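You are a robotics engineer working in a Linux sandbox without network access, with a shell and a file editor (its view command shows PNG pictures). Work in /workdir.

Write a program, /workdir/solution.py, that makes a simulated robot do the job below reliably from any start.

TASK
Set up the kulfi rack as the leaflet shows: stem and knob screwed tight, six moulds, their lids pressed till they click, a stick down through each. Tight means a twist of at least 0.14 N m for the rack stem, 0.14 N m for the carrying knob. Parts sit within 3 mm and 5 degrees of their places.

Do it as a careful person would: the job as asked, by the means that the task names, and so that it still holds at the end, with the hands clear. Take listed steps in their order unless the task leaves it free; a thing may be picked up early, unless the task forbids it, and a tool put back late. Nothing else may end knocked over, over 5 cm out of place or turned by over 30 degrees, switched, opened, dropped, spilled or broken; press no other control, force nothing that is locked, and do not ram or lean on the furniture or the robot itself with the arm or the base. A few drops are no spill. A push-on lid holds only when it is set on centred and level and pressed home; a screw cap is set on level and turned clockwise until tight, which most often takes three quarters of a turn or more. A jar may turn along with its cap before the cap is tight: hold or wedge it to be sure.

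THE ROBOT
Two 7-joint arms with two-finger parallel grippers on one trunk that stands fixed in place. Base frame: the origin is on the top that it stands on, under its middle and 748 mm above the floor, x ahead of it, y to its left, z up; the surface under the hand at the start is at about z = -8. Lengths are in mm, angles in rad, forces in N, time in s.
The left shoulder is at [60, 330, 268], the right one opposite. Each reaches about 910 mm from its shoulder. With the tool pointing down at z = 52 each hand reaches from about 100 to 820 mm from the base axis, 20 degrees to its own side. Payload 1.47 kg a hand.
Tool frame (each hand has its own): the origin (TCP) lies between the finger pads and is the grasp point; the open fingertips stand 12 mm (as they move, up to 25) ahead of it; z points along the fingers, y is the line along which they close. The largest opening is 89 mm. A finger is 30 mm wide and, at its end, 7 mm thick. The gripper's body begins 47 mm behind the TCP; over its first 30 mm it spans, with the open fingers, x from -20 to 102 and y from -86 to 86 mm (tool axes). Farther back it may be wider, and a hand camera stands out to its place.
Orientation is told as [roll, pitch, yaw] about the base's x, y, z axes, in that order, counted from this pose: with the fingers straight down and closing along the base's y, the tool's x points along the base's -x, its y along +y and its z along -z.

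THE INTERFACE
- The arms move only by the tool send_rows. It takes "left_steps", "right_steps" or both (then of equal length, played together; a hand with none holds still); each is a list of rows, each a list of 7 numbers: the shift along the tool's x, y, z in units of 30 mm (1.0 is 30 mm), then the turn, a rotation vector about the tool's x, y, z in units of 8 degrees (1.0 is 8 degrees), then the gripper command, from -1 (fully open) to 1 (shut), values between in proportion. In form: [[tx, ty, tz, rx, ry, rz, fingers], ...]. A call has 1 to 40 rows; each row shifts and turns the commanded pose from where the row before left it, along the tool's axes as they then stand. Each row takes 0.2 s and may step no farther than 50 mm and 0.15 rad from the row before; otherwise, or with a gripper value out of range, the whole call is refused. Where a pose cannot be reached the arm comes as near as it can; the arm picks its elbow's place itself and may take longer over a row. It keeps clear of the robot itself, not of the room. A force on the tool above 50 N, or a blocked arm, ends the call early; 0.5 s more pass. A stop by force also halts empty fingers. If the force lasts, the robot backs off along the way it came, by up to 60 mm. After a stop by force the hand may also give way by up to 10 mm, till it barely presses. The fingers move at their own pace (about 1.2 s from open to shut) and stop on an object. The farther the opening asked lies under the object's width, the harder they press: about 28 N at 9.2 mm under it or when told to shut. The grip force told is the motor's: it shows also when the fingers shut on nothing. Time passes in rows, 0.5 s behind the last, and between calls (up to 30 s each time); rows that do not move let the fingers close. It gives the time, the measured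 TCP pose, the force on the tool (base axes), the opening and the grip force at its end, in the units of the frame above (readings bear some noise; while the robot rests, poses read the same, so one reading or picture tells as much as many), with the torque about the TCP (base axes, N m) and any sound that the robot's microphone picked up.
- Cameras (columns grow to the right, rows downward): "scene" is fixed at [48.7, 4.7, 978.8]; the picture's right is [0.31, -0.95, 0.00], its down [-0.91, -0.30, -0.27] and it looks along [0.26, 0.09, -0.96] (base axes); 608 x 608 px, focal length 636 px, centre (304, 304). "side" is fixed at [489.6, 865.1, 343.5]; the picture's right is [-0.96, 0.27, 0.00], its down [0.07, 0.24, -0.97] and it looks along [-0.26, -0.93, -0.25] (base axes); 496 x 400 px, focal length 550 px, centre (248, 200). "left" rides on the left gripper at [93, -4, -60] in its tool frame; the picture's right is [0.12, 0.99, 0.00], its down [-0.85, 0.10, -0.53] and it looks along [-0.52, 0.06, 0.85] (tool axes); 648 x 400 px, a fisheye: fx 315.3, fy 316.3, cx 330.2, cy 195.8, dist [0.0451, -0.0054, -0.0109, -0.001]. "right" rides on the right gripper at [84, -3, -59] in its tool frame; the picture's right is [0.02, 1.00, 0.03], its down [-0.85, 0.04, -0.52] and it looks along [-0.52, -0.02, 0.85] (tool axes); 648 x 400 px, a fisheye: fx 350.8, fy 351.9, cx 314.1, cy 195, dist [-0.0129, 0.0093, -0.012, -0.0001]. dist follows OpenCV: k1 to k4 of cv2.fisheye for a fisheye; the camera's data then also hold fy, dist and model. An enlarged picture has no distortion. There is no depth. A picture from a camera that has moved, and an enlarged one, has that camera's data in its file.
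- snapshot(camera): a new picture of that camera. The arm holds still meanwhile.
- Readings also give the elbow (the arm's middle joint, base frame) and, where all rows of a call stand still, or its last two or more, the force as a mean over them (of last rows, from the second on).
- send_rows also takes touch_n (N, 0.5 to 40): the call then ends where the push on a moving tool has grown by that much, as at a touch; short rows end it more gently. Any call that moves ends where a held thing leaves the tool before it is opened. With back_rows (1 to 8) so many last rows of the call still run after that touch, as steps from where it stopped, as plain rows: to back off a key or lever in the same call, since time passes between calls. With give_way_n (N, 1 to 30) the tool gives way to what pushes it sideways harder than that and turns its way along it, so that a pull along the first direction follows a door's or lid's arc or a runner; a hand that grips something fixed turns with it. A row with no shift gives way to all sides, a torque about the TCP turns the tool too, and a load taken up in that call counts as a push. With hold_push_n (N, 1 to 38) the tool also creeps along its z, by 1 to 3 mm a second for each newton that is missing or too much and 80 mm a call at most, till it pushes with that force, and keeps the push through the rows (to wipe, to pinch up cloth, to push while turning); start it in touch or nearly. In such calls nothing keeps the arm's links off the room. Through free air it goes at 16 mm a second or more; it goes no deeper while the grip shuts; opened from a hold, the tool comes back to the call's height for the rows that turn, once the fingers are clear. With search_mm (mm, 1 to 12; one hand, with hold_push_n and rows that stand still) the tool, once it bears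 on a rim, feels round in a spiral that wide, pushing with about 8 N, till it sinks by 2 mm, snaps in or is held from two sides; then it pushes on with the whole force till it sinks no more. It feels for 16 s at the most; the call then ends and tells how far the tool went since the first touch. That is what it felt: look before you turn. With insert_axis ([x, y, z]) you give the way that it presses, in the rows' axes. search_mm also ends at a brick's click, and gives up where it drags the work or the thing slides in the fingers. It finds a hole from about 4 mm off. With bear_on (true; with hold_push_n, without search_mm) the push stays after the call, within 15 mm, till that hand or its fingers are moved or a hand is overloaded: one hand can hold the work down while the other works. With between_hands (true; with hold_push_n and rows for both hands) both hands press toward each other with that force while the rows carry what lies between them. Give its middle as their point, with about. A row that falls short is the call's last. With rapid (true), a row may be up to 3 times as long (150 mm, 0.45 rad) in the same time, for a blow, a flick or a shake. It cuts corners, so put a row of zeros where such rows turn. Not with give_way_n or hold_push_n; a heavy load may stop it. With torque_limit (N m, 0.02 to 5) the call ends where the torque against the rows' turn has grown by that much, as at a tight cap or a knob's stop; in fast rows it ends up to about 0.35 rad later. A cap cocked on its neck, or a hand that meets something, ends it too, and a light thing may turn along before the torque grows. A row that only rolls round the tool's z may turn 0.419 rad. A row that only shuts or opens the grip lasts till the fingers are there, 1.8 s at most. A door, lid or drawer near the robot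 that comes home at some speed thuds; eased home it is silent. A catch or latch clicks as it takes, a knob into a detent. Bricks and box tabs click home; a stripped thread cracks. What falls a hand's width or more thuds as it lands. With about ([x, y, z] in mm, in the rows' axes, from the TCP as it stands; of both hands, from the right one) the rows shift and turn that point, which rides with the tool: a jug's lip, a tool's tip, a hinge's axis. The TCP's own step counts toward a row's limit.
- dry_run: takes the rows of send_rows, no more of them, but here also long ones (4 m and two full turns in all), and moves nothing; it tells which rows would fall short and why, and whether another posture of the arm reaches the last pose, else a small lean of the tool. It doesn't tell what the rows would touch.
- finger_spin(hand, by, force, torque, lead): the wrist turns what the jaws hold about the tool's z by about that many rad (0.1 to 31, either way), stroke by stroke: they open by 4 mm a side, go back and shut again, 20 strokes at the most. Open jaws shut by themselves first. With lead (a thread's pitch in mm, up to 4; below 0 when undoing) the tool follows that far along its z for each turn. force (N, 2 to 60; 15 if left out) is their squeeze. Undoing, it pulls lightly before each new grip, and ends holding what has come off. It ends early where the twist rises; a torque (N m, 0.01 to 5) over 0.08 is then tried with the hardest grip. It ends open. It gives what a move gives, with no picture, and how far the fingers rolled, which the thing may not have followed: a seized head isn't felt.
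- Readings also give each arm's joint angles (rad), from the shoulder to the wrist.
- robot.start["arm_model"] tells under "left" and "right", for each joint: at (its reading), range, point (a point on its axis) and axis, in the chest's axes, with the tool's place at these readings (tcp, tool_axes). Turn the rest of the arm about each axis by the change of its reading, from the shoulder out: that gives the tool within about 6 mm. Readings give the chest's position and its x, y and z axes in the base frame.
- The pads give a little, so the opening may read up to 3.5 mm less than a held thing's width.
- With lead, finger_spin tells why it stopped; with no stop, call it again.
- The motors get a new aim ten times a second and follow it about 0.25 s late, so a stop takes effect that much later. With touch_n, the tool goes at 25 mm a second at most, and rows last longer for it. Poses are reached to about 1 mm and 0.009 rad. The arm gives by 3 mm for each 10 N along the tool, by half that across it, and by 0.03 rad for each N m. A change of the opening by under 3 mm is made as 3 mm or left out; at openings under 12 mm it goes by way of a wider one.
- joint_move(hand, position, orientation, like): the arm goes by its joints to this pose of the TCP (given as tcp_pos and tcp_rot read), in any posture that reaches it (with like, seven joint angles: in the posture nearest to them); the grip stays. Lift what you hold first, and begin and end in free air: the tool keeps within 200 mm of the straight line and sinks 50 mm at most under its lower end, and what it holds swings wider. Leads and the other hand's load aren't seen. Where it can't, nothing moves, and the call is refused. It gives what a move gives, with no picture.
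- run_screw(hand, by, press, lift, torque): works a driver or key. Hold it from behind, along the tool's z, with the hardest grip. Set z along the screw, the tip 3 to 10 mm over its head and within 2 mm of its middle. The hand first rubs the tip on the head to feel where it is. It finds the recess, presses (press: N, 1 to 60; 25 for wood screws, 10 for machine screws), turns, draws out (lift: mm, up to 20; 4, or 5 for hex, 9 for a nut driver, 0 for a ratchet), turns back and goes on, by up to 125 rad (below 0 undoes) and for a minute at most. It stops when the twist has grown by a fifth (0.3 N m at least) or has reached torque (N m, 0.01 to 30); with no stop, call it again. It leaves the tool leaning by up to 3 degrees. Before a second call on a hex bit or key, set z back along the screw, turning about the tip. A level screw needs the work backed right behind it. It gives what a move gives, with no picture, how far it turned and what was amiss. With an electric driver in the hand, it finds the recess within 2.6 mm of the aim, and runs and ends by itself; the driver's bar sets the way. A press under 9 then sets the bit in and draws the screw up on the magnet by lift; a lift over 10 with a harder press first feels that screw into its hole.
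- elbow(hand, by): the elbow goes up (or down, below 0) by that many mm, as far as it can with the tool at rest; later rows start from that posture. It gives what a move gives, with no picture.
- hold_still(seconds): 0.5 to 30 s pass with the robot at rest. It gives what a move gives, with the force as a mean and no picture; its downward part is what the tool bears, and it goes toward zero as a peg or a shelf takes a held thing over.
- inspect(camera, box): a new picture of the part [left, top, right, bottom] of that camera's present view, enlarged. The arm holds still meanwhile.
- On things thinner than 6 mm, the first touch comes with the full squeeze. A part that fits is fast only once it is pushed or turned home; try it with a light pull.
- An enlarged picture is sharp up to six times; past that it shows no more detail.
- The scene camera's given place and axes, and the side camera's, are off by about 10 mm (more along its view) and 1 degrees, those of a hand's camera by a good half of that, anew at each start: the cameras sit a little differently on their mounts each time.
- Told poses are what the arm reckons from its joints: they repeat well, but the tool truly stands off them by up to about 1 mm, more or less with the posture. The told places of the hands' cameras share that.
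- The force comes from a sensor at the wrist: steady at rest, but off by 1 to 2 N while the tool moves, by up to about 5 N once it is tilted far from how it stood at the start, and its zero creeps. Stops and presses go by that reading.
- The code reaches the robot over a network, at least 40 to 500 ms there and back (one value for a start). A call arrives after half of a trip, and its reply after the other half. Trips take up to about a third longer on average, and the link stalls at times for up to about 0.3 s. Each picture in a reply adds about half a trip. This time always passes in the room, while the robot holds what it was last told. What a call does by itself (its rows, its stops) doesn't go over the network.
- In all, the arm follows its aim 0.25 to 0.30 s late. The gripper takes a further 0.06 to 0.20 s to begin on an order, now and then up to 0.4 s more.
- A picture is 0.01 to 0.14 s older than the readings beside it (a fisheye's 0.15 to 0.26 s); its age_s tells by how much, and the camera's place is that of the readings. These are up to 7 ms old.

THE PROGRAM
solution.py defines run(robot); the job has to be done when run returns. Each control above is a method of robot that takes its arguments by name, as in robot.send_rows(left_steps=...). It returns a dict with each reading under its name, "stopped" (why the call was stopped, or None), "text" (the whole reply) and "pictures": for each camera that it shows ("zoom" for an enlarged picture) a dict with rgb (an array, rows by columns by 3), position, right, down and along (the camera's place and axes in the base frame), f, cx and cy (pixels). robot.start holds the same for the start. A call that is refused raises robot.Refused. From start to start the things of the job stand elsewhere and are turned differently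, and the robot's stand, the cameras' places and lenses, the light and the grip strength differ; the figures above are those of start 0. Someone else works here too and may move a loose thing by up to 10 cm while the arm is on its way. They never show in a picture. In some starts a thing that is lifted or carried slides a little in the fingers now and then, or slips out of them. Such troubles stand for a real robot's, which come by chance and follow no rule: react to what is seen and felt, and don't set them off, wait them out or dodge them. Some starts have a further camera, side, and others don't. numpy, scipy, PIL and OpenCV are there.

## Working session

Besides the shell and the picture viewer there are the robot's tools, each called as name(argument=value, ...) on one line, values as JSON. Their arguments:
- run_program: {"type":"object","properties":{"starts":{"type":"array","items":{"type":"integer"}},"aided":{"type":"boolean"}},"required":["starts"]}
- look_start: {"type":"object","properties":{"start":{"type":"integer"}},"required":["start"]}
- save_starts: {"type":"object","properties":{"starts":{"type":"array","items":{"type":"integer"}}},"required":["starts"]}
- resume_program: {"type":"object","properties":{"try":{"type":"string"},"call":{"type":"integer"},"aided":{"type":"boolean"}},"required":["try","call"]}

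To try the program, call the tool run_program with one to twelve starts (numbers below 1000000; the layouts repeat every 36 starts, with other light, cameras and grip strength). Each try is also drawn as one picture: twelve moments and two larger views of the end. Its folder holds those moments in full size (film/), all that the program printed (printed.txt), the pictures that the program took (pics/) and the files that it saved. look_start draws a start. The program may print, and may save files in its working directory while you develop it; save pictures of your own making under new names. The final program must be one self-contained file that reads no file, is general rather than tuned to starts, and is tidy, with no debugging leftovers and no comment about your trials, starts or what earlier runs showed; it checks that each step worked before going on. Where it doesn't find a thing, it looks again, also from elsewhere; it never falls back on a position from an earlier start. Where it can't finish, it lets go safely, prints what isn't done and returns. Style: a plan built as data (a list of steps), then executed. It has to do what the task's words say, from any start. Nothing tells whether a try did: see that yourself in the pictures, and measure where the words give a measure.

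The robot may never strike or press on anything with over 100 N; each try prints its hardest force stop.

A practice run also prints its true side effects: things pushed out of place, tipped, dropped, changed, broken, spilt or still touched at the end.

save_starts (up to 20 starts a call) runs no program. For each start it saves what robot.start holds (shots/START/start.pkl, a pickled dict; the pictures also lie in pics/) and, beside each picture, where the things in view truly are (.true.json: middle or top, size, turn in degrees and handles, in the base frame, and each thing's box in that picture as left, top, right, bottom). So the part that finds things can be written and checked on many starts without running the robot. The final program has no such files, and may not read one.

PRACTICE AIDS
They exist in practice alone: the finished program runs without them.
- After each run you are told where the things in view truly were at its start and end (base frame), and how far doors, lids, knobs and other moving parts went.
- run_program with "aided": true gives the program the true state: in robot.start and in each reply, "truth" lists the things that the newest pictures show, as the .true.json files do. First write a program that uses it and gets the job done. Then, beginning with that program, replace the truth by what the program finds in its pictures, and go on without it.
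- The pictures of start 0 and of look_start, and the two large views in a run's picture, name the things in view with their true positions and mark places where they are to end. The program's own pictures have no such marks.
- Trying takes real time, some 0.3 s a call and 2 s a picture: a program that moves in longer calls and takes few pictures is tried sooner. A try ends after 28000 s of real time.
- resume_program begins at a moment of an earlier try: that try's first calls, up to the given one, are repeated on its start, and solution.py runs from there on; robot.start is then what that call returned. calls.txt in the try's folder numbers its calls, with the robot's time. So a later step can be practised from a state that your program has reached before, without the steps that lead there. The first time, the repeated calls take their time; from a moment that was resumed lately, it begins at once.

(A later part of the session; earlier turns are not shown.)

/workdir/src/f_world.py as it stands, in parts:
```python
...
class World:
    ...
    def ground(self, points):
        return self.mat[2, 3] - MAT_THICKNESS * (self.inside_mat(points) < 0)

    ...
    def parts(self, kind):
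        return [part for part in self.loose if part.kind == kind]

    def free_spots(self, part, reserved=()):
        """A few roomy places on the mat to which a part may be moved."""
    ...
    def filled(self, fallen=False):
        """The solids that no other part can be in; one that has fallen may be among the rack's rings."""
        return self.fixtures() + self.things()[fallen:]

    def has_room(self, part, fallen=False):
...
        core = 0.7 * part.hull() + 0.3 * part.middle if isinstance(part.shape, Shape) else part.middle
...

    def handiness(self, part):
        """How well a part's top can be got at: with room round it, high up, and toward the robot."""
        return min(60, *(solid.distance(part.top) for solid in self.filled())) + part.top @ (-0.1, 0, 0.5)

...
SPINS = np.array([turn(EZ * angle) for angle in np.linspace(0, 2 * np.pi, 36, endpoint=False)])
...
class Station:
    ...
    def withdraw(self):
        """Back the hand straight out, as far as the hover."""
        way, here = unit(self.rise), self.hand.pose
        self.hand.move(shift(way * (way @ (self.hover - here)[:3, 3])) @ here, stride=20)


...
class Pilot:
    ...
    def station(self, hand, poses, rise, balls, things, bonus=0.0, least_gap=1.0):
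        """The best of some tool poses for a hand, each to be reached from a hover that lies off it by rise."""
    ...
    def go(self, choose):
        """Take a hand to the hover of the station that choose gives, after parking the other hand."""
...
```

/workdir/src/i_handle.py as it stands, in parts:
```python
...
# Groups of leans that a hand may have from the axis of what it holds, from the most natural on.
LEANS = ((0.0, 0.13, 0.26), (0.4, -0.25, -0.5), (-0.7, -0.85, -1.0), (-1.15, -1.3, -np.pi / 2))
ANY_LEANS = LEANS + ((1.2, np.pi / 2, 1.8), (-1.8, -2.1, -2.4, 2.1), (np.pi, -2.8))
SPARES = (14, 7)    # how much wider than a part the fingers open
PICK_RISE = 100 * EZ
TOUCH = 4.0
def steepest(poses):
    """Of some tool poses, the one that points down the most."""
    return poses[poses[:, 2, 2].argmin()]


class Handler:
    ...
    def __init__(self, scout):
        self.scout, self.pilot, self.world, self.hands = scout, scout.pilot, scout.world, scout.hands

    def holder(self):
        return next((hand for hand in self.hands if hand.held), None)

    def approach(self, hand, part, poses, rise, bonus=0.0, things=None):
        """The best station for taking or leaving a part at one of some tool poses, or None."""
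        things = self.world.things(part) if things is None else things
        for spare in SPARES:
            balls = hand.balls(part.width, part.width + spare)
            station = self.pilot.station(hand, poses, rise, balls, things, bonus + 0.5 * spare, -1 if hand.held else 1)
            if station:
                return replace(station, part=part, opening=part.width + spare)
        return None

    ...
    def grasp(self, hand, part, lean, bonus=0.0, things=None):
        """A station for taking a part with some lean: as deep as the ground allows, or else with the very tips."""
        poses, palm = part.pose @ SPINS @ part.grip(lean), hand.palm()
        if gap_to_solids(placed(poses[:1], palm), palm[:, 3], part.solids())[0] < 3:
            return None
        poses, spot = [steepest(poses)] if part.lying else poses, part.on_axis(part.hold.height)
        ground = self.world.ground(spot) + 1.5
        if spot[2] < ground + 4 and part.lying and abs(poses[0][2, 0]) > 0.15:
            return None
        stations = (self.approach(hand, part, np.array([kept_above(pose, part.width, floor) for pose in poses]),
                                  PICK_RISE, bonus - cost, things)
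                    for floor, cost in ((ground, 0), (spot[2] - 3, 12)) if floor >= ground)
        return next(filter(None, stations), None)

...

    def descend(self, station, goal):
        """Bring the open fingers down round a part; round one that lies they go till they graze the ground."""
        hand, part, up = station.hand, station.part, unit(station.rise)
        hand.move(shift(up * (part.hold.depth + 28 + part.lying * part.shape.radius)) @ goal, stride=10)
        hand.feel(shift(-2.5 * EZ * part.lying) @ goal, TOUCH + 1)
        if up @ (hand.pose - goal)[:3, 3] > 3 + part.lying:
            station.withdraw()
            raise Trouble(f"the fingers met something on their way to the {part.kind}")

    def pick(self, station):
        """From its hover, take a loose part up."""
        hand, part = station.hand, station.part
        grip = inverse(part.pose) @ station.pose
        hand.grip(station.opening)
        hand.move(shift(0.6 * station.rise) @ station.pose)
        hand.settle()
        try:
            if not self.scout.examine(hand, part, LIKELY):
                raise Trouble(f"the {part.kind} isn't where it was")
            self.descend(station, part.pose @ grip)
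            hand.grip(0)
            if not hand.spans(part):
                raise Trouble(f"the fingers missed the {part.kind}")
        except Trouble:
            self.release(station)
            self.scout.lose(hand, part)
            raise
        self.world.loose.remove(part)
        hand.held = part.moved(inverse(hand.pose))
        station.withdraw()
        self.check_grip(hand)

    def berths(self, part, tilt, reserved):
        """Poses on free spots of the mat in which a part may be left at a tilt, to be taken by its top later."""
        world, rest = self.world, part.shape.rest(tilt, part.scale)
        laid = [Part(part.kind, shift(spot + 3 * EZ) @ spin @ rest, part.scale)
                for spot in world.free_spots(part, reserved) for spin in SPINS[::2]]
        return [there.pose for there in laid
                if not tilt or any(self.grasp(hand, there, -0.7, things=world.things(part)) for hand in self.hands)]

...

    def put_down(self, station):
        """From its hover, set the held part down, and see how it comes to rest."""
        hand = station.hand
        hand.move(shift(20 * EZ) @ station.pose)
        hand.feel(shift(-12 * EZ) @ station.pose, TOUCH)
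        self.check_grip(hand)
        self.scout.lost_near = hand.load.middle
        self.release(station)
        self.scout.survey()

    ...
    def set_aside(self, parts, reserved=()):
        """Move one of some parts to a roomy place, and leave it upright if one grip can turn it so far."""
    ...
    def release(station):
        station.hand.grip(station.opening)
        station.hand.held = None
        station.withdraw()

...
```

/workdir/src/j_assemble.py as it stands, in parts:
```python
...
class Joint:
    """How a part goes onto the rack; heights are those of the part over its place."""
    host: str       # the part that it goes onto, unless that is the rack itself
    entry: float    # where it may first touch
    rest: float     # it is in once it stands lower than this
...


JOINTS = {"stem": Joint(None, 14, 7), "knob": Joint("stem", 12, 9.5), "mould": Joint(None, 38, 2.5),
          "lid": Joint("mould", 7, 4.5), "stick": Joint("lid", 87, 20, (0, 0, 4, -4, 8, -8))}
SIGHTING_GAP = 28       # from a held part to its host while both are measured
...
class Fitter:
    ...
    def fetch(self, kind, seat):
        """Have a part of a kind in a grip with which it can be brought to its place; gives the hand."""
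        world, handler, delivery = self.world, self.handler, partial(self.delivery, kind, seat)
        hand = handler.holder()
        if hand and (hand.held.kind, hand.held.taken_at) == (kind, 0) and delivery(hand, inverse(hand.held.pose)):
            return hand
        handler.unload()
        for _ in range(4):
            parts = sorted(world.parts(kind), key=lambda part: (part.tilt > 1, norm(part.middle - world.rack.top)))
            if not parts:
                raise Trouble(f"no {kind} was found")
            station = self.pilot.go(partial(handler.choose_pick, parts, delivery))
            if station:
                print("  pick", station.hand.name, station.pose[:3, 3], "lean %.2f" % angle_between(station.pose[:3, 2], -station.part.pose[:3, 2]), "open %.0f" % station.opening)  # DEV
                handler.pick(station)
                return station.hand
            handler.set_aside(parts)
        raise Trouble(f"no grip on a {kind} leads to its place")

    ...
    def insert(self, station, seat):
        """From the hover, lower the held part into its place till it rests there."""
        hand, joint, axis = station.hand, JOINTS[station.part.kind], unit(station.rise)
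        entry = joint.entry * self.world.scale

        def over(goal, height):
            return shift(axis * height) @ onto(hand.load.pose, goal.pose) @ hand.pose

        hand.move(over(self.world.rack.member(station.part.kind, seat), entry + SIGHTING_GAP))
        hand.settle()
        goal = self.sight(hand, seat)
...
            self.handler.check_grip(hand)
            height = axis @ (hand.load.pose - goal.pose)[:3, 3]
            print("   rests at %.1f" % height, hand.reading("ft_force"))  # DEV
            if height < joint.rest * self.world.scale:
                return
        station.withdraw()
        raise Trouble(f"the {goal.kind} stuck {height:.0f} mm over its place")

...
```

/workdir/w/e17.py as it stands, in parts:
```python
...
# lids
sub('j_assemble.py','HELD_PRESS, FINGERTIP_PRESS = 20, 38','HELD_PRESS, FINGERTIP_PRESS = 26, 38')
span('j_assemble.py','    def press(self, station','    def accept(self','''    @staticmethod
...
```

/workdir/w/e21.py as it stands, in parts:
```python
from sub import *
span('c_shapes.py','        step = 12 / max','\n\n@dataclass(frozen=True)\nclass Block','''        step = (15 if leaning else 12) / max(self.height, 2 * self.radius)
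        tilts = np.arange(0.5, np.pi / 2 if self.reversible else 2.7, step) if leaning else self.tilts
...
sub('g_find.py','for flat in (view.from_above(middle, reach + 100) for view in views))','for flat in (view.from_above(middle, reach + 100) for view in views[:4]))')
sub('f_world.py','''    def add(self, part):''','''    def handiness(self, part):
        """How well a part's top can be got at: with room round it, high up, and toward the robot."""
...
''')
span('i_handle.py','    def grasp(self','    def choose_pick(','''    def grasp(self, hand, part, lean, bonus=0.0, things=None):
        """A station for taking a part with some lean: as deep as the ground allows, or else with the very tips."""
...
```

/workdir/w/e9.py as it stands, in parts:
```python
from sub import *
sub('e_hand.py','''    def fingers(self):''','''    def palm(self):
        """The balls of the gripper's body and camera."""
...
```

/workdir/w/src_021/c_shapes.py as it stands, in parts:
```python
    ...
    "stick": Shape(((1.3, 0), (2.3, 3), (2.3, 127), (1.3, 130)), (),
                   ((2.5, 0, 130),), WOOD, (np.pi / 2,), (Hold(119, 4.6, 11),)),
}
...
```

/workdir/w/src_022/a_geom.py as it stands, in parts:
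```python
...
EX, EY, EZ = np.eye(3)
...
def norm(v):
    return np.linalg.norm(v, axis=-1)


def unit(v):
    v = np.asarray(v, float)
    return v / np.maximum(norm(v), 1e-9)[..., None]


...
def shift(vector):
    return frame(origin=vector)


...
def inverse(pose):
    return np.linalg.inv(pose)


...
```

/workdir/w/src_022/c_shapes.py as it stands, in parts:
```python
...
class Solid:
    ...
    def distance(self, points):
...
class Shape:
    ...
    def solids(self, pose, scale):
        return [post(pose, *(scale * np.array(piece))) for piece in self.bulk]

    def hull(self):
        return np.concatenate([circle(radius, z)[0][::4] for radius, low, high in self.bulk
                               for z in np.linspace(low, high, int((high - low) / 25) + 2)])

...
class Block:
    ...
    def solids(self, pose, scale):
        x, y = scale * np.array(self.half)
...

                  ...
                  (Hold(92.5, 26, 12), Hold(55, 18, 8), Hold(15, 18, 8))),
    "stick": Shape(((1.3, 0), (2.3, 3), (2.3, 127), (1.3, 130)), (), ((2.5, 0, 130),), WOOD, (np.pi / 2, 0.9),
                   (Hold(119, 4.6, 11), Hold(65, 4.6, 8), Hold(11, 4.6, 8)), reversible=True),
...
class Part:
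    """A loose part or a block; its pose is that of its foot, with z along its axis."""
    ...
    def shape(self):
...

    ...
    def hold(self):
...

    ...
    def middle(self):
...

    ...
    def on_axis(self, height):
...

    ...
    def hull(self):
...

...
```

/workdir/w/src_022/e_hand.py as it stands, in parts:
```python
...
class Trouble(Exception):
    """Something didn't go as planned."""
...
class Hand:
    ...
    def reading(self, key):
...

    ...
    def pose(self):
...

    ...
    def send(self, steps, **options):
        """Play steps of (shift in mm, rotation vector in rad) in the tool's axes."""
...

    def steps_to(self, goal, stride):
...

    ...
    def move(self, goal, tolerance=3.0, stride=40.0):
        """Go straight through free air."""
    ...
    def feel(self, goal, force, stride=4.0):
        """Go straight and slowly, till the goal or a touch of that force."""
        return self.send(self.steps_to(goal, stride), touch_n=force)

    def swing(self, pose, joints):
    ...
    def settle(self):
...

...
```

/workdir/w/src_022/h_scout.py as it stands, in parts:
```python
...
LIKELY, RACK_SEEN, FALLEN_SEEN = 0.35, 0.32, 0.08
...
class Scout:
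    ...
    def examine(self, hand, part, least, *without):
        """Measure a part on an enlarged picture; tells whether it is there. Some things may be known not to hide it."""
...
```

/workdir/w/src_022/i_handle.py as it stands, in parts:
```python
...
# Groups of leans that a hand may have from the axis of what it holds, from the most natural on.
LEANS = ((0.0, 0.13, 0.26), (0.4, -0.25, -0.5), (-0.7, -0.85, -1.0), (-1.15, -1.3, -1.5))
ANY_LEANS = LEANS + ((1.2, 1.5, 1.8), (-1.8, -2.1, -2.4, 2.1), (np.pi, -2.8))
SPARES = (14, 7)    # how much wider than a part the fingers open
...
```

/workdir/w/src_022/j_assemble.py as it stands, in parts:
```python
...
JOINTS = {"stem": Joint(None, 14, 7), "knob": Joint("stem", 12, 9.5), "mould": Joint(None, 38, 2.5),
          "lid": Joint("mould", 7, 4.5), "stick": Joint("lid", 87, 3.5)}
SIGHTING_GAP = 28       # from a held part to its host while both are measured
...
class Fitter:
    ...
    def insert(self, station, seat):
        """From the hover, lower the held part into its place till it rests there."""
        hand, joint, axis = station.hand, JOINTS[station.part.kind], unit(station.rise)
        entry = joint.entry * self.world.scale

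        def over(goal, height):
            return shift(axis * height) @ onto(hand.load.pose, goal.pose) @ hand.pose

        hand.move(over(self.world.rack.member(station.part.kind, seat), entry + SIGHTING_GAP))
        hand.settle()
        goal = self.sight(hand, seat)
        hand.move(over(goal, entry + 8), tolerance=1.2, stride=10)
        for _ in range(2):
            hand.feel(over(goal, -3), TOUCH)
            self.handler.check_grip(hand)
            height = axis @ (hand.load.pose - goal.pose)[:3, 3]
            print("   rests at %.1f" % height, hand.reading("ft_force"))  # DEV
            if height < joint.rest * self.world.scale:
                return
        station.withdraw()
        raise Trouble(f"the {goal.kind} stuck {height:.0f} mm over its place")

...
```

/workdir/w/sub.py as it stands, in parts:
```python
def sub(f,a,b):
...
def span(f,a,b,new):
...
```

```bash
cd /workdir/w && cp -r ../src src_022 && cat > e23.py <<'E'
from sub import *
span('f_world.py','    def has_room(','    def handiness','''    def has_room(self, part, fallen=False):
        """Whether a part can be where it seems to be; one that has fallen may have pushed others a little aside."""
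        core = 0.7 * part.hull() + 0.3 * part.middle if isinstance(part.shape, Shape) else part.middle
        return np.any([solid.distance(core) < 0 for solid in self.filled(fallen)], 0).mean() <= 0.3 * fallen

''')
sub('i_handle.py','(-1.15, -1.3, -1.5))','(-1.15, -1.3, -np.pi / 2))')
sub('i_handle.py','((1.2, 1.5, 1.8),','((1.2, np.pi / 2, 1.8),')
sub('j_assemble.py','''    rest: float     # it is in once it stands lower than this
''','''    rest: float     # it is in once it stands lower than this
    probes: tuple = (0, 0)      # how far off its place it is tried in turn, the way that the camera judges worst
''')
sub('j_assemble.py','Joint("lid", 87, 3.5)}','Joint("lid", 87, 20, (0, 0, 4, -4, 8, -8))}')
sub('j_assemble.py','''        hand.move(over(goal, entry + 8), tolerance=1.2, stride=10)
        for _ in range(2):
            hand.feel(over(goal, -3), TOUCH)
''','''        for last, probe in zip((None, *joint.probes), joint.probes):
            aside = shift(probe * unit(np.cross(axis, hand.pose[:3, 1])))
            if probe != last:
                hand.move(aside @ over(goal, entry + 8), tolerance=1.2, stride=10)
            hand.feel(aside @ over(goal, -3), TOUCH)
''')
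E
python e23.py; grep -n "def onto" -A14 ../src/a_geom.py; grep -h "rests at" ../runs/021*/printed.txt | awk '{print $3}' | sort -n | awk '{a[NR]=$1} END{print NR, a[1], a[int(NR*0.05)], a[int(NR/2)], a[int(NR*0.95)], a[NR-3],a[NR-2],a[NR-1], a[NR]}'; grep -h -A2 "held foot" ../runs/02[01]*/printed.txt | grep "held foot" | awk '{for(i=1;i<=NF;i++) if($i=="turn" && $(i+1)>1.5) print}' | head -30
```

```text
77:def onto(pose, goal):
78-    """The motion of least turn that lays a frame's origin and z on those of another."""
79-    hinge = unit(np.cross(pose[:3, 2], goal[:3, 2]))
80-    return shift(goal[:3, 3]) @ turn(hinge * angle_between(pose[:3, 2], goal[:3, 2])) @ shift(-pose[:3, 3])
81-
82-
83-def about(axes, x):
84-    """The motion that a nudge makes when it is given in a frame's axes."""
85-    return axes @ nudge(x) @ inverse(axes)
86-
87-
88-def sized(pose, scale):
89-    return pose @ np.diag([scale, scale, scale, 1.0])
242 -2.6 -1.0 0.9 6.4 10.8 10.8 10.9 11.2
   held foot [-4.  -0.3  0.5] turn 2.6 share 0.55
   held foot [-2.1  0.1  2.4] turn 2.5 share 0.72
   held foot [-2.5 -0.2  8.6] turn 3.7 share 0.86
```

```bash
cd /workdir/w && cat > e24.py <<'E'
from sub import *
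sub('i_handle.py','''scout, scout.pilot, scout.world, scout.hands
''','''scout, scout.pilot, scout.world, scout.hands
        self.failures = []      # tool poses at which a part couldn't be taken
''')
sub('i_handle.py','''    def approach(self, hand, part, poses, rise, bonus=0.0, things=None):
        """The best station for taking or leaving a part at one of some tool poses, or None."""
        things = self.world.things(part) if things is None else things
''','''    def failures_at(self, part):
        return [pose for pose in self.failures if norm(pose[:3, 3] - part.on_axis(part.hold.height)) < 35]

    def approach(self, hand, part, poses, rise, bonus=0.0, things=None):
        """The best station for taking or leaving a part at one of some tool poses, or None."""
        things = self.world.things(part) if things is None else things
        bonus -= 20 * sum((poses[:, :3, 1] @ failure[:3, 1]) ** 8 for failure in self.failures_at(part))
''')
sub('i_handle.py','''        except Trouble:
            self.release(station)
''','''        except Trouble:
            self.failures.append(station.pose)
            self.release(station)
''')
span('i_handle.py','    def berths(','    def put_down(','''    def berths(self, part, tilt, height, reserved):
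        """Poses a little over free spots of the mat, for leaving a part at a tilt and taking it by its top later."""
        world, rest = self.world, part.shape.rest(tilt, part.scale)
        laid = [Part(part.kind, shift(spot + height * EZ) @ spin @ rest, part.scale)
                for spot in world.free_spots(part, reserved) for spin in SPINS[::2]]
        lean = -np.pi / 2 if part.kind == "stick" else -0.7
        return [there.pose for there in laid
                if not tilt or any(self.grasp(hand, there, lean, things=world.things(part)) for hand in self.hands)]

    def landings(self, part, reserved=()):
        """For each way to leave a part, the best first, what gives the station for it from a hand and its grip."""
        def landing(berths, hand, grip):
            turned = inverse(berths[0]) @ steepest(berths[0] @ SPINS @ grip)
            return self.approach(hand, part, berths @ turned, PICK_RISE)

        ways = [(tilt, 3) for tilt in part.shape.tilts if tilt < np.pi]
        ways = (self.berths(part, tilt, height, reserved) for tilt, height in ways + [(max(ways)[0], 20)])
        return (partial(landing, berths) for berths in ways if berths)

''')
sub('c_shapes.py','WOOD, (np.pi / 2, 0.9),','WOOD, (np.pi / 2,),')
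sub('j_assemble.py','''            parts = sorted(world.parts(kind), key=lambda part: (part.tilt > 1, norm(part.middle - world.rack.top)))
''','''            parts = sorted(world.parts(kind), key=lambda part: (len(handler.failures_at(part)), part.tilt > 1,
                                                                norm(part.middle - world.rack.top)))
''')
E
python e24.py
cat > sticktail.py <<'E'

# ---- practice only: how to pinch a lying stick
UNTIL = 'find the parts'
_plan = dev_plan
def dev_plan(job, plan):
    def trial():
        H, w = job.handler, job.world
        sticks = sorted(w.parts('stick'), key=lambda p: abs(p.middle[1]))
        H.set_aside(sticks[:3])
        part = [p for p in w.parts('stick') if p.lying][0]
        V = [(1.5, 2.5, 0, 0), (np.pi / 2, 2.5, 0, 0), (np.pi / 2, 7, 0, 0), (np.pi / 2, 7, 1.5, 0), (np.pi / 2, 7, 3, 0), (np.pi / 2, 7, 0, 7), (np.pi / 2, 7, 1.5, 7)]
        for rnd in range(4):
            hands = job.hands[::1 if rnd < 2 else -1]
            for hand in hands:
                st = job.pilot.go(lambda: H.grasp(hand, part, -np.pi / 2))
                if st: break
            for k, (lean, deep, preload, back) in enumerate(V):
                hand.grip(st.opening if rnd % 2 == 0 else part.width + 7)
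                st2 = H.grasp(hand, part, -lean)
                if not st2: print('nograsp'); continue
                grip = inverse(part.pose) @ st2.pose
                hand.move(shift(0.6 * st2.rise) @ st2.pose); hand.settle()
                if not job.scout.examine(hand, part, LIKELY): return print('lost')
                goal = part.pose @ shift(-EZ * back) @ grip
                hand.move(shift(EZ * 14) @ goal, stride=10)
                r = hand.feel(shift(-deep * EZ) @ goal, TOUCH + 1); z0 = hand.pose[2, 3]
                if preload: hand.send([(0, 0, preload, 0, 0, 0)])
                f0 = hand.reading('ft_force')[2]
                hand.opening = 0; r2 = hand.send(np.zeros((1, 6))); w1, z1, f1 = hand.width, hand.pose[2, 3], hand.reading('ft_force')[2]
                hand.send([(0, 0, -8, 0, 0, 0)]); w2 = hand.width
                print('TRIAL', k, hand.name, rnd % 2, 'touch' if r['stopped'] else '-', 'z %.1f dz %.1f f %.0f %.0f w %.1f %.1f' % (z0 - goal[2, 3], z1 - z0, f0, f1, w1, w2), 'roll %.3f pitch %.3f' % (hand.pose[2, 1], hand.pose[2, 0]), (r2['stopped'] or '')[30:90])
                hand.send([(0, 0, 7 - preload, 0, 0, 0)]); hand.grip(st.opening); hand.move(shift(EZ * 50) @ hand.pose)
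    return _plan(job, plan) + [('trial', trial)]
E
./build.sh dev w/sticktail.py
```

```text
2327 solution.py
```

run_program(starts=[61,64,65,71], aided=true)

```text
start 61: the program ran to its end; ended at 165 s after 96 calls; force stops 0; side effects: none; picture: runs/023_start61/film.png
truly, at the start (base frame, mm): mould rack middle [295.0, -26.0, 33.0], turned -79.0 degrees; kulfi mould middle [252.0, 111.0, 41.0], turned 150.0 degrees; bamboo stick middle [493.0, -54.0, 71.0], turned 95.0 degrees; kulfi mould middle [119.0, 70.0, 33.0], turned 142.0 degrees; bamboo stick middle [492.0, -2.0, 71.0], turned 77.0 degrees; kulfi mould middle [138.0, 241.0, 33.0], turned 98.0 degrees; bamboo stick middle [483.0, 43.0, 71.0], turned 112.0 degrees; kulfi mould middle [286.0, 250.0, 41.0], turned 104.0 degrees; bamboo stick middle [484.0, 89.0, 71.0], turned 95.0 degrees; kulfi mould middle [396.0, 189.0, 41.0], turned -158.0 degrees; bamboo stick middle [478.0, 134.0, 71.0], turned 95.0 degrees; kulfi mould middle [489.0, 266.0, 41.0], turned -110.0 degrees; bamboo stick middle [474.0, 185.0, 71.0], turned 95.0 degrees; rack stem middle [495.0, -166.0, 62.0], turned -150.0 degrees; carrying knob middle [431.0, 41.0, 17.0], turned 26.0 degrees; mould lid middle [125.0, -36.0, 1.0], turned -11.0 degrees
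truly, at the end (base frame, mm): mould rack middle [295.0, -26.0, 33.0], turned -79.0 degrees; kulfi mould middle [252.0, 111.0, 41.0], turned 150.0 degrees; bamboo stick middle [493.0, -54.0, 71.0], turned 95.0 degrees; kulfi mould middle [119.0, 70.0, 33.0], turned 142.0 degrees; bamboo stick middle [492.0, -2.0, 71.0], turned 77.0 degrees; kulfi mould middle [138.0, 241.0, 33.0], turned 98.0 degrees; bamboo stick middle [483.0, 43.0, 71.0], turned 112.0 degrees; kulfi mould middle [286.0, 250.0, 41.0], turned 104.0 degrees; bamboo stick middle [484.0, 89.0, 71.0], turned 95.0 degrees; kulfi mould middle [396.0, 189.0, 41.0], turned -158.0 degrees; bamboo stick middle [478.0, 134.0, 71.0], turned 95.0 degrees; kulfi mould middle [489.0, 266.0, 41.0], turned -110.0 degrees; bamboo stick middle [474.0, 185.0, 71.0], turned 95.0 degrees; rack stem middle [495.0, -166.0, 62.0], turned -150.0 degrees; carrying knob middle [431.0, 41.0, 17.0], turned 26.0 degrees; mould lid middle [125.0, -36.0, 1.0], turned -11.0 degrees
9.8  34.4] tilt 0.3 moved [-2.2 -1.5 -0.8] share 0.92 True
survey [135.7  48.8  22.4] None right ['mould']
   examine mould [119.6  69.4  35.2] tilt 0.4 moved [0.1 0.4 0.6] share 0.91 True
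== [find the parts] call 93 sim 153 real 190 cpu 62
trial: no stick can be reached
trial: no stick can be reached
trial: no stick can be reached
trial: no stick can be reached
== [put the held part down] call 93 sim 153 real 190 cpu 62
== [take the hands clear] call 96 sim 165 real 195 cpu 62
Not done: trial

start 64: the program ran to its end; ended at 347 s after 212 calls; force stops 0; side effects: none; picture: runs/023_start64/film.png
truly, at the start (base frame, mm): mould rack middle [314.0, 54.0, 29.0], turned -102.0 degrees; kulfi mould middle [116.0, 3.0, 29.0], turned 113.0 degrees; bamboo stick middle [520.0, 18.0, 65.0], turned 96.0 degrees; kulfi mould middle [295.0, 236.0, 37.0], turned -94.0 degrees; bamboo stick middle [518.0, 59.0, 65.0], turned 96.0 degrees; kulfi mould middle [246.0, 364.0, 37.0], turned -134.0 degrees; bamboo stick middle [514.0, 103.0, 65.0], turned 96.0 degrees; kulfi mould middle [168.0, 79.0, 29.0], turned 128.0 degrees; bamboo stick middle [511.0, 152.0, 65.0], turned 97.0 degrees; kulfi mould middle [381.0, 195.0, 37.0], turned 22.0 degrees; bamboo stick middle [502.0, 195.0, 65.0], turned 96.0 degrees; kulfi mould middle [490.0, 365.0, 37.0], turned 49.0 degrees; bamboo stick middle [497.0, 236.0, 65.0], turned 96.0 degrees; rack stem middle [501.0, -68.0, 56.0], turned 148.0 degrees; carrying knob middle [524.0, -151.0, 14.0], turned -95.0 degrees; mould lid middle [156.0, -97.0, -1.0], turned 104.0 degrees
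truly, at the end (base frame, mm): mould rack middle [314.0, 54.0, 29.0], turned -102.0 degrees; kulfi mould middle [116.0, 3.0, 29.0], turned 113.0 degrees; bamboo stick middle [392.0, 325.0, 1.0], turned 10.0 degrees; kulfi mould middle [295.0, 236.0, 37.0], turned -94.0 degrees; bamboo stick middle [517.0, 61.0, 65.0], turned 96.0 degrees; kulfi mould middle [246.0, 364.0, 37.0], turned -134.0 degrees; bamboo stick middle [515.0, 104.0, 65.0], turned 96.0 degrees; kulfi mould middle [168.0, 79.0, 29.0], turned 128.0 degrees; bamboo stick middle [511.0, 152.0, 65.0], turned 97.0 degrees; kulfi mould middle [381.0, 195.0, 37.0], turned 22.0 degrees; bamboo stick middle [501.0, 196.0, 65.0], turned 96.0 degrees; kulfi mould middle [490.0, 365.0, 37.0], turned 49.0 degrees; bamboo stick middle [497.0, 236.0, 65.0], turned 96.0 degrees; rack stem middle [501.0, -68.0, 56.0], turned 148.0 degrees; carrying knob middle [524.0, -151.0, 14.0], turned -95.0 degrees; mould lid middle [156.0, -97.0, -1.0], turned 104.0 degrees
l 0.003 pitch 0.005 
   examine stick [381.4 324.7   2. ] tilt 89.5 moved [1.  0.6 0.3] share 0.88 True
TRIAL 6 left 0 touch z -1.6 dz -0.4 f 3 3 w 4.8 4.8 roll 0.004 pitch 0.003 
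   examine stick [381.4 324.7   2.2] tilt 89.5 moved [0.3 0.1 0.2] share 0.90 True
TRIAL 0 left 1 touch z -1.7 dz 2.5 f 1 6 w 0.0 0.0 roll 0.005 pitch -0.059 
   examine stick [387.9 326.    2.3] tilt 89.5 moved [9.3 1.7 0.1] share 0.26 False
lost
== [trial] call 212 sim 347 real 374 cpu 102
The kulfi rack is set up.

start 65: the program ran to its end; ended at 726 s after 440 calls; force stops 1, the hardest at 53 N; side effects: none; picture: runs/023_start65/film.png
truly, at the start (base frame, mm): mould rack middle [317.0, -7.0, 34.0], turned -72.0 degrees; kulfi mould middle [107.0, -73.0, 35.0], turned 108.0 degrees; bamboo stick middle [523.0, -12.0, 73.0], turned 95.0 degrees; kulfi mould middle [172.0, 109.0, 35.0], turned -177.0 degrees; bamboo stick middle [522.0, 32.0, 73.0], turned 95.0 degrees; kulfi mould middle [221.0, 179.0, 43.0], turned 128.0 degrees; bamboo stick middle [518.0, 81.0, 73.0], turned 95.0 degrees; kulfi mould middle [207.0, 280.0, 43.0], turned -176.0 degrees; bamboo stick middle [511.0, 129.0, 73.0], turned 95.0 degrees; kulfi mould middle [436.0, 48.0, 43.0], turned 2.0 degrees; bamboo stick middle [507.0, 181.0, 73.0], turned 95.0 degrees; kulfi mould middle [325.0, 322.0, 43.0], turned 175.0 degrees; bamboo stick middle [503.0, 225.0, 73.0], turned 95.0 degrees; rack stem middle [531.0, -96.0, 64.0], turned -38.0 degrees; carrying knob middle [505.0, -215.0, 18.0], turned -81.0 degrees; mould lid middle [350.0, -301.0, 10.0], turned 89.0 degrees
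truly, at the end (base frame, mm): mould rack middle [317.0, -7.0, 34.0], turned -72.0 degrees; kulfi mould middle [107.0, -73.0, 35.0], turned 108.0 degrees; bamboo stick middle [363.0, 185.0, 3.0], turned -32.0 degrees; kulfi mould middle [172.0, 109.0, 35.0], turned -177.0 degrees; bamboo stick middle [521.0, 35.0, 73.0], turned 95.0 degrees; kulfi mould middle [221.0, 179.0, 43.0], turned 128.0 degrees; bamboo stick middle [517.0, 83.0, 73.0], turned 95.0 degrees; kulfi mould middle [207.0, 280.0, 43.0], turned -176.0 degrees; bamboo stick middle [511.0, 129.0, 73.0], turned 95.0 degrees; kulfi mould middle [436.0, 48.0, 43.0], turned 2.0 degrees; bamboo stick middle [507.0, 182.0, 73.0], turned 95.0 degrees; kulfi mould middle [325.0, 322.0, 43.0], turned 175.0 degrees; bamboo stick middle [503.0, 226.0, 73.0], turned 95.0 degrees; rack stem middle [532.0, -96.0, 64.0], turned -38.0 degrees; carrying knob middle [505.0, -215.0, 18.0], turned -81.0 degrees; mould lid middle [350.0, -301.0, 10.0], turned 89.0 degrees
  0.4] share 0.88 True
TRIAL 4 right 1 touch z -2.4 dz -0.3 f 4 2 w 5.1 5.1 roll 0.000 pitch 0.028 
   examine stick [364.9 188.4   8.9] tilt 87.8 moved [-0.5 -0.9  0.5] share 0.69 True
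TRIAL 5 right 1 touch z -1.8 dz 0.0 f 0 -0 w 5.1 5.1 roll -0.005 pitch 0.040 
   examine stick [364.9 188.3   9.1] tilt 88.0 moved [-0.  -0.1  0. ] share 0.74 True
TRIAL 6 right 1 touch z -1.7 dz -0.4 f 2 2 w 5.1 5.1 roll -0.004 pitch 0.030 
== [trial] call 439 sim 726 real 717 cpu 106
The kulfi rack is set up.

start 71: the program ran to its end; ended at 653 s after 462 calls; force stops 1, the hardest at 65 N; side effects: none; picture: runs/023_start71/film.png
truly, at the start (base frame, mm): mould rack middle [303.0, -36.0, 36.0], turned -77.0 degrees; kulfi mould middle [237.0, 219.0, 44.0], turned 3.0 degrees; bamboo stick middle [498.0, -87.0, 74.0], turned 88.0 degrees; kulfi mould middle [131.0, -28.0, 37.0], turned 72.0 degrees; bamboo stick middle [500.0, -40.0, 74.0], turned 88.0 degrees; kulfi mould middle [269.0, 93.0, 44.0], turned 6.0 degrees; bamboo stick middle [502.0, 7.0, 74.0], turned 88.0 degrees; kulfi mould middle [98.0, 189.0, 37.0], turned 67.0 degrees; bamboo stick middle [503.0, 53.0, 74.0], turned 88.0 degrees; kulfi mould middle [435.0, -78.0, 44.0], turned 131.0 degrees; bamboo stick middle [505.0, 100.0, 74.0], turned 88.0 degrees; kulfi mould middle [515.0, 234.0, 44.0], turned -53.0 degrees; bamboo stick middle [507.0, 143.0, 74.0], turned 83.0 degrees; rack stem middle [504.0, -173.0, 65.0], turned 13.0 degrees; carrying knob middle [426.0, -160.0, 20.0], turned 23.0 degrees; mould lid middle [217.0, -355.0, 12.0], turned -70.0 degrees
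truly, at the end (base frame, mm): mould rack middle [303.0, -36.0, 36.0], turned -77.0 degrees; kulfi mould middle [237.0, 219.0, 44.0], turned 3.0 degrees; bamboo stick middle [498.0, -87.0, 74.0], turned 88.0 degrees; kulfi mould middle [131.0, -28.0, 37.0], turned 72.0 degrees; bamboo stick middle [500.0, -40.0, 74.0], turned 88.0 degrees; kulfi mould middle [269.0, 93.0, 44.0], turned 6.0 degrees; bamboo stick middle [386.0, 194.0, 6.0], turned 9.0 degrees; kulfi mould middle [98.0, 189.0, 37.0], turned 67.0 degrees; bamboo stick middle [503.0, 54.0, 74.0], turned 88.0 degrees; kulfi mould middle [435.0, -78.0, 44.0], turned 131.0 degrees; bamboo stick middle [505.0, 100.0, 74.0], turned 88.0 degrees; kulfi mould middle [515.0, 234.0, 44.0], turned -53.0 degrees; bamboo stick middle [508.0, 143.0, 74.0], turned 82.0 degrees; rack stem middle [504.0, -173.0, 65.0], turned 13.0 degrees; carrying knob middle [426.0, -160.0, 20.0], turned 23.0 degrees; mould lid middle [217.0, -355.0, 12.0], turned -70.0 degrees
.2  0.3] share 0.90 True
TRIAL 4 right 1 touch z -1.3 dz -0.6 f 5 3 w 5.2 5.2 roll -0.002 pitch 0.023 
   examine stick [385.4 197.1   9. ] tilt 88.8 moved [ 0.3 -0.2  0.3] share 0.89 True
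TRIAL 5 right 1 touch z -1.2 dz -0.1 f 1 0 w 5.2 5.2 roll -0.004 pitch 0.021 
   examine stick [385.4 197.3   9.1] tilt 88.8 moved [0.  0.2 0. ] share 0.86 True
TRIAL 6 right 1 touch z -1.1 dz -0.4 f 2 6 w 5.2 5.2 roll -0.002 pitch 0.024 
== [trial] call 456 sim 653 real 776 cpu 193
The kulfi rack is set up.
```

```bash
cd /workdir && grep -H TRIAL runs/023*/printed.txt | sed 's/runs.023_start//; s/.printed.txt:TRIAL//' | sort -k2,2n -k1,1n -s | cut -c1-120
```

```text
64 0 left 0 - z -1.6 dz -0.5 f 1 1 w 4.8 4.8 roll -0.000 pitch -0.073 
64 0 left 1 touch z -1.7 dz 2.5 f 1 6 w 0.0 0.0 roll 0.005 pitch -0.059 
65 0 left 0 touch z -1.9 dz 3.0 f -0 5 w 0.0 0.0 roll 0.001 pitch -0.068 the force on the tool passed its limit at 53 N 
65 0 left 1 touch z -1.8 dz -0.1 f -1 -1 w 5.1 5.1 roll 0.007 pitch -0.054 
65 0 right 0 - z -1.7 dz -0.5 f 1 1 w 5.1 5.1 roll 0.002 pitch -0.061 
65 0 right 1 - z -1.7 dz 3.1 f -1 1 w 0.0 0.0 roll 0.002 pitch -0.042  the held thing left the tool; the commanded pose 
71 0 left 0 touch z -0.2 dz -0.1 f 1 0 w 4.8 4.8 roll 0.000 pitch -0.071 
71 0 left 1 touch z -0.4 dz 3.3 f 1 6 w 0.0 0.0 roll 0.000 pitch -0.072 the force on the tool passed its limit at 65 N (
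71 0 right 0 - z -1.0 dz -0.5 f 2 4 w 4.8 4.8 roll 0.001 pitch -0.068 
71 0 right 1 - z -1.4 dz 3.1 f 2 2 w 0.0 0.0 roll 0.010 pitch -0.052  the held thing left the tool; the commanded pose i
64 1 left 0 - z -1.9 dz -0.5 f 4 2 w 4.8 4.8 roll 0.004 pitch -0.000 
65 1 left 0 - z -2.0 dz -0.3 f 0 -0 w 5.1 5.1 roll 0.004 pitch 0.010 
65 1 left 1 touch z -1.6 dz -0.1 f -1 -1 w 5.1 5.1 roll 0.005 pitch 0.016 
65 1 right 0 - z -2.1 dz -0.4 f 2 1 w 5.1 5.1 roll 0.002 pitch 0.021 
65 1 right 1 - z -2.0 dz 4.0 f -0 1 w 0.0 0.0 roll 0.005 pitch 0.033  the held thing left the tool; the commanded pose i
71 1 left 0 touch z -0.4 dz -0.1 f 1 0 w 4.8 4.8 roll -0.007 pitch 0.000 
71 1 left 1 - z -1.1 dz -0.4 f 3 2 w 5.2 5.2 roll -0.005 pitch 0.009 
71 1 right 0 touch z -1.4 dz 0.0 f 1 0 w 4.8 4.8 roll -0.002 pitch 0.002 
71 1 right 1 - z -1.3 dz -0.4 f 2 2 w 5.2 5.2 roll 0.000 pitch 0.017 
64 2 left 0 touch z -1.6 dz -0.1 f 1 0 w 4.8 4.8 roll 0.000 pitch 0.000 
65 2 left 0 touch z -1.8 dz -0.1 f 0 -1 w 5.1 5.1 roll 0.000 pitch 0.007 
65 2 left 1 touch z -1.9 dz -0.1 f -0 -1 w 5.1 5.1 roll 0.002 pitch 0.014 
65 2 right 0 touch z -2.0 dz 0.0 f 0 -0 w 5.1 5.1 roll -0.005 pitch 0.023 
65 2 right 1 touch z -2.0 dz -0.1 f -0 -0 w 5.1 5.1 roll 0.005 pitch 0.028 
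71 2 left 0 touch z -0.7 dz -0.1 f 1 0 w 5.2 4.8 roll 0.000 pitch 0.004 
71 2 left 1 touch z -0.7 dz 3.7 f 1 1 w 0.0 0.0 roll 0.009 pitch 0.005 the held thing left the tool; the commanded pose 
71 2 right 0 touch z -1.1 dz -0.1 f 1 0 w 4.8 4.8 roll -0.002 pitch 0.012 
71 2 right 1 touch z -1.3 dz 0.0 f 1 0 w 5.2 5.2 roll 0.000 pitch 0.017 
64 3 left 0 touch z -1.7 dz -0.5 f 3 3 w 4.8 4.8 roll -0.002 pitch 0.000 
65 3 left 0 touch z -1.8 dz -0.3 f 2 1 w 5.1 5.1 roll 0.004 pitch 0.010 
65 3 left 1 touch z -2.0 dz -0.3 f 1 1 w 5.1 5.1 roll 0.003 pitch 0.014 
65 3 right 0 touch z -2.1 dz -0.5 f 1 4 w 5.1 5.1 roll 0.001 pitch 0.023 
65 3 right 1 touch z -2.1 dz -0.5 f 2 3 w 5.1 5.1 roll -0.002 pitch 0.028 
71 3 left 0 touch z -0.4 dz -0.5 f 3 3 w 4.8 4.8 roll -0.002 pitch 0.004 
71 3 left 1 touch z -0.9 dz -0.5 f 3 4 w 5.2 5.2 roll 0.001 pitch 0.005 
71 3 right 0 touch z -1.3 dz -0.5 f 2 2 w 5.2 5.2 roll -0.002 pitch 0.004 
71 3 right 1 touch z -1.5 dz -0.4 f 2 3 w 5.2 5.2 roll -0.002 pitch 0.014 
64 4 left 0 touch z -1.6 dz -0.5 f 8 5 w 4.8 4.8 roll -0.002 pitch 0.011 
65 4 left 0 touch z -1.7 dz -0.5 f 6 2 w 5.1 5.1 roll 0.002 pitch 0.010 
65 4 left 1 touch z -1.7 dz -0.4 f 6 6 w 5.1 5.1 roll 0.000 pitch 0.012 
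65 4 right 0 touch z -2.1 dz -0.6 f 4 4 w 5.1 5.1 roll -0.002 pitch 0.025 
65 4 right 1 touch z -2.4 dz -0.3 f 4 2 w 5.1 5.1 roll 0.000 pitch 0.028 
71 4 left 0 touch z -0.4 dz -0.5 f 9 5 w 5.2 5.2 roll 0.003 pitch 0.004 
71 4 left 1 touch z -0.5 dz -0.5 f 8 6 w 5.2 5.2 roll 0.000 pitch 0.007 
71 4 right 0 touch z -1.1 dz -0.7 f 5 3 w 5.2 5.2 roll 0.004 pitch 0.010 
71 4 right 1 touch z -1.3 dz -0.6 f 5 3 w 5.2 5.2 roll -0.002 pitch 0.023 
64 5 left 0 touch z -1.5 dz 0.0 f 1 0 w 4.8 4.8 roll 0.003 pitch 0.005 
65 5 left 0 touch z -1.7 dz -0.1 f -0 -1 w 5.1 5.1 roll 0.002 pitch 0.017 
65 5 left 1 touch z -1.6 dz -0.1 f -0 -1 w 5.1 5.1 roll 0.002 pitch 0.019 
65 5 right 0 touch z -2.1 dz -0.1 f 0 -0 w 5.1 5.1 roll 0.002 pitch 0.031 
65 5 right 1 touch z -1.8 dz 0.0 f 0 -0 w 5.1 5.1 roll -0.005 pitch 0.040 
71 5 left 0 touch z -0.6 dz 0.0 f 1 0 w 4.8 4.8 roll 0.001 pitch 0.003 
71 5 left 1 touch z -0.4 dz -0.1 f 1 0 w 4.8 4.8 roll 0.002 pitch 0.007 
71 5 right 0 touch z -1.4 dz -0.4 f 1 0 w 4.8 4.8 roll -0.001 pitch 0.011 
71 5 right 1 touch z -1.2 dz -0.1 f 1 0 w 5.2 5.2 roll -0.004 pitch 0.021 
64 6 left 0 touch z -1.6 dz -0.4 f 3 3 w 4.8 4.8 roll 0.004 pitch 0.003 
65 6 left 0 touch z -1.6 dz -0.6 f 2 2 w 5.1 5.1 roll -0.000 pitch 0.007 
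65 6 left 1 touch z -1.6 dz -0.5 f 2 1 w 5.1 5.1 roll 0.002 pitch 0.019 
65 6 right 0 touch z -1.9 dz -0.6 f 2 3 w 5.1 5.1 roll 0.002 pitch 0.028 
65 6 right 1 touch z -1.7 dz -0.4 f 2 2 w 5.1 5.1 roll -0.004 pitch 0.030 
71 6 left 0 touch z -0.5 dz -0.5 f 2 4 w 5.2 5.2 roll 0.000 pitch 0.004 
71 6 left 1 touch z -0.4 dz -0.4 f 3 3 w 5.2 5.2 roll 0.002 pitch 0.007 
71 6 right 0 touch z -1.3 dz -0.4 f 2 2 w 5.2 5.2 roll 0.007 pitch 0.010 
71 6 right 1 touch z -1.1 dz -0.4 f 2 6 w 5.2 5.2 roll -0.002 pitch 0.024 
```

```bash
cd /workdir/w && cat > e25.py <<'E'
from sub import *
span('i_handle.py','    def descend(','    def pick(','''    def descend(self, station, goal):
        """Bring the open fingers down round a part; round one that lies they may bear lightly on the ground."""
        hand, part, up = station.hand, station.part, unit(station.rise)
        hand.move(shift(up * (part.hold.depth + 28 + part.lying * part.shape.radius)) @ goal, stride=10)
        touched = hand.feel(shift(-4.5 * EZ * part.lying) @ goal, TOUCH + 1)
        if up @ (hand.pose - goal)[:3, 3] > 3 + part.lying:
            station.withdraw()
            raise Trouble(f"the fingers met something on their way to the {part.kind}")
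        if touched and part.lying:
            hand.move(shift(-2 * EZ) @ hand.pose)

''')
sub('e_hand.py','''        """Go straight and slowly, till the goal or a touch of that force."""
        return self.send(self.steps_to(goal, stride), touch_n=force)
''','''        """Go straight and slowly, till the goal or a touch of that force; tells whether it was stopped."""
        return bool(self.send(self.steps_to(goal, stride), touch_n=force)["stopped"])
''')
sub('i_handle.py','part.solids())[0] < 3:','part.solids())[0] < 5:')
E
python e25.py; grep -n "feel(" ../src/*.py | cut -c1-140; ./build.sh dev
```

```text
../src/e_hand.py:137:    def feel(self, goal, force, stride=4.0):
../src/i_handle.py:76:        touched = hand.feel(shift(-4.5 * EZ * part.lying) @ goal, TOUCH + 1)
../src/i_handle.py:130:        hand.feel(shift(-12 * EZ) @ station.pose, TOUCH)
../src/j_assemble.py:109:            hand.feel(aside @ over(goal, -3), TOUCH)
../src/j_assemble.py:121:        station.hand.feel(shift(-(SPRING * force + 7) * unit(station.rise)) @ station.hand.pose, force, stride=1)
../src/j_assemble.py:255:            hand.feel(shift(-4 * EZ) @ there, TOUCH + 3, stride=2)
../src/j_assemble.py:287:            hand.feel(shift(-12 * lid.pose[:3, 2]) @ station.pose, TOUCH)
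2296 solution.py
```

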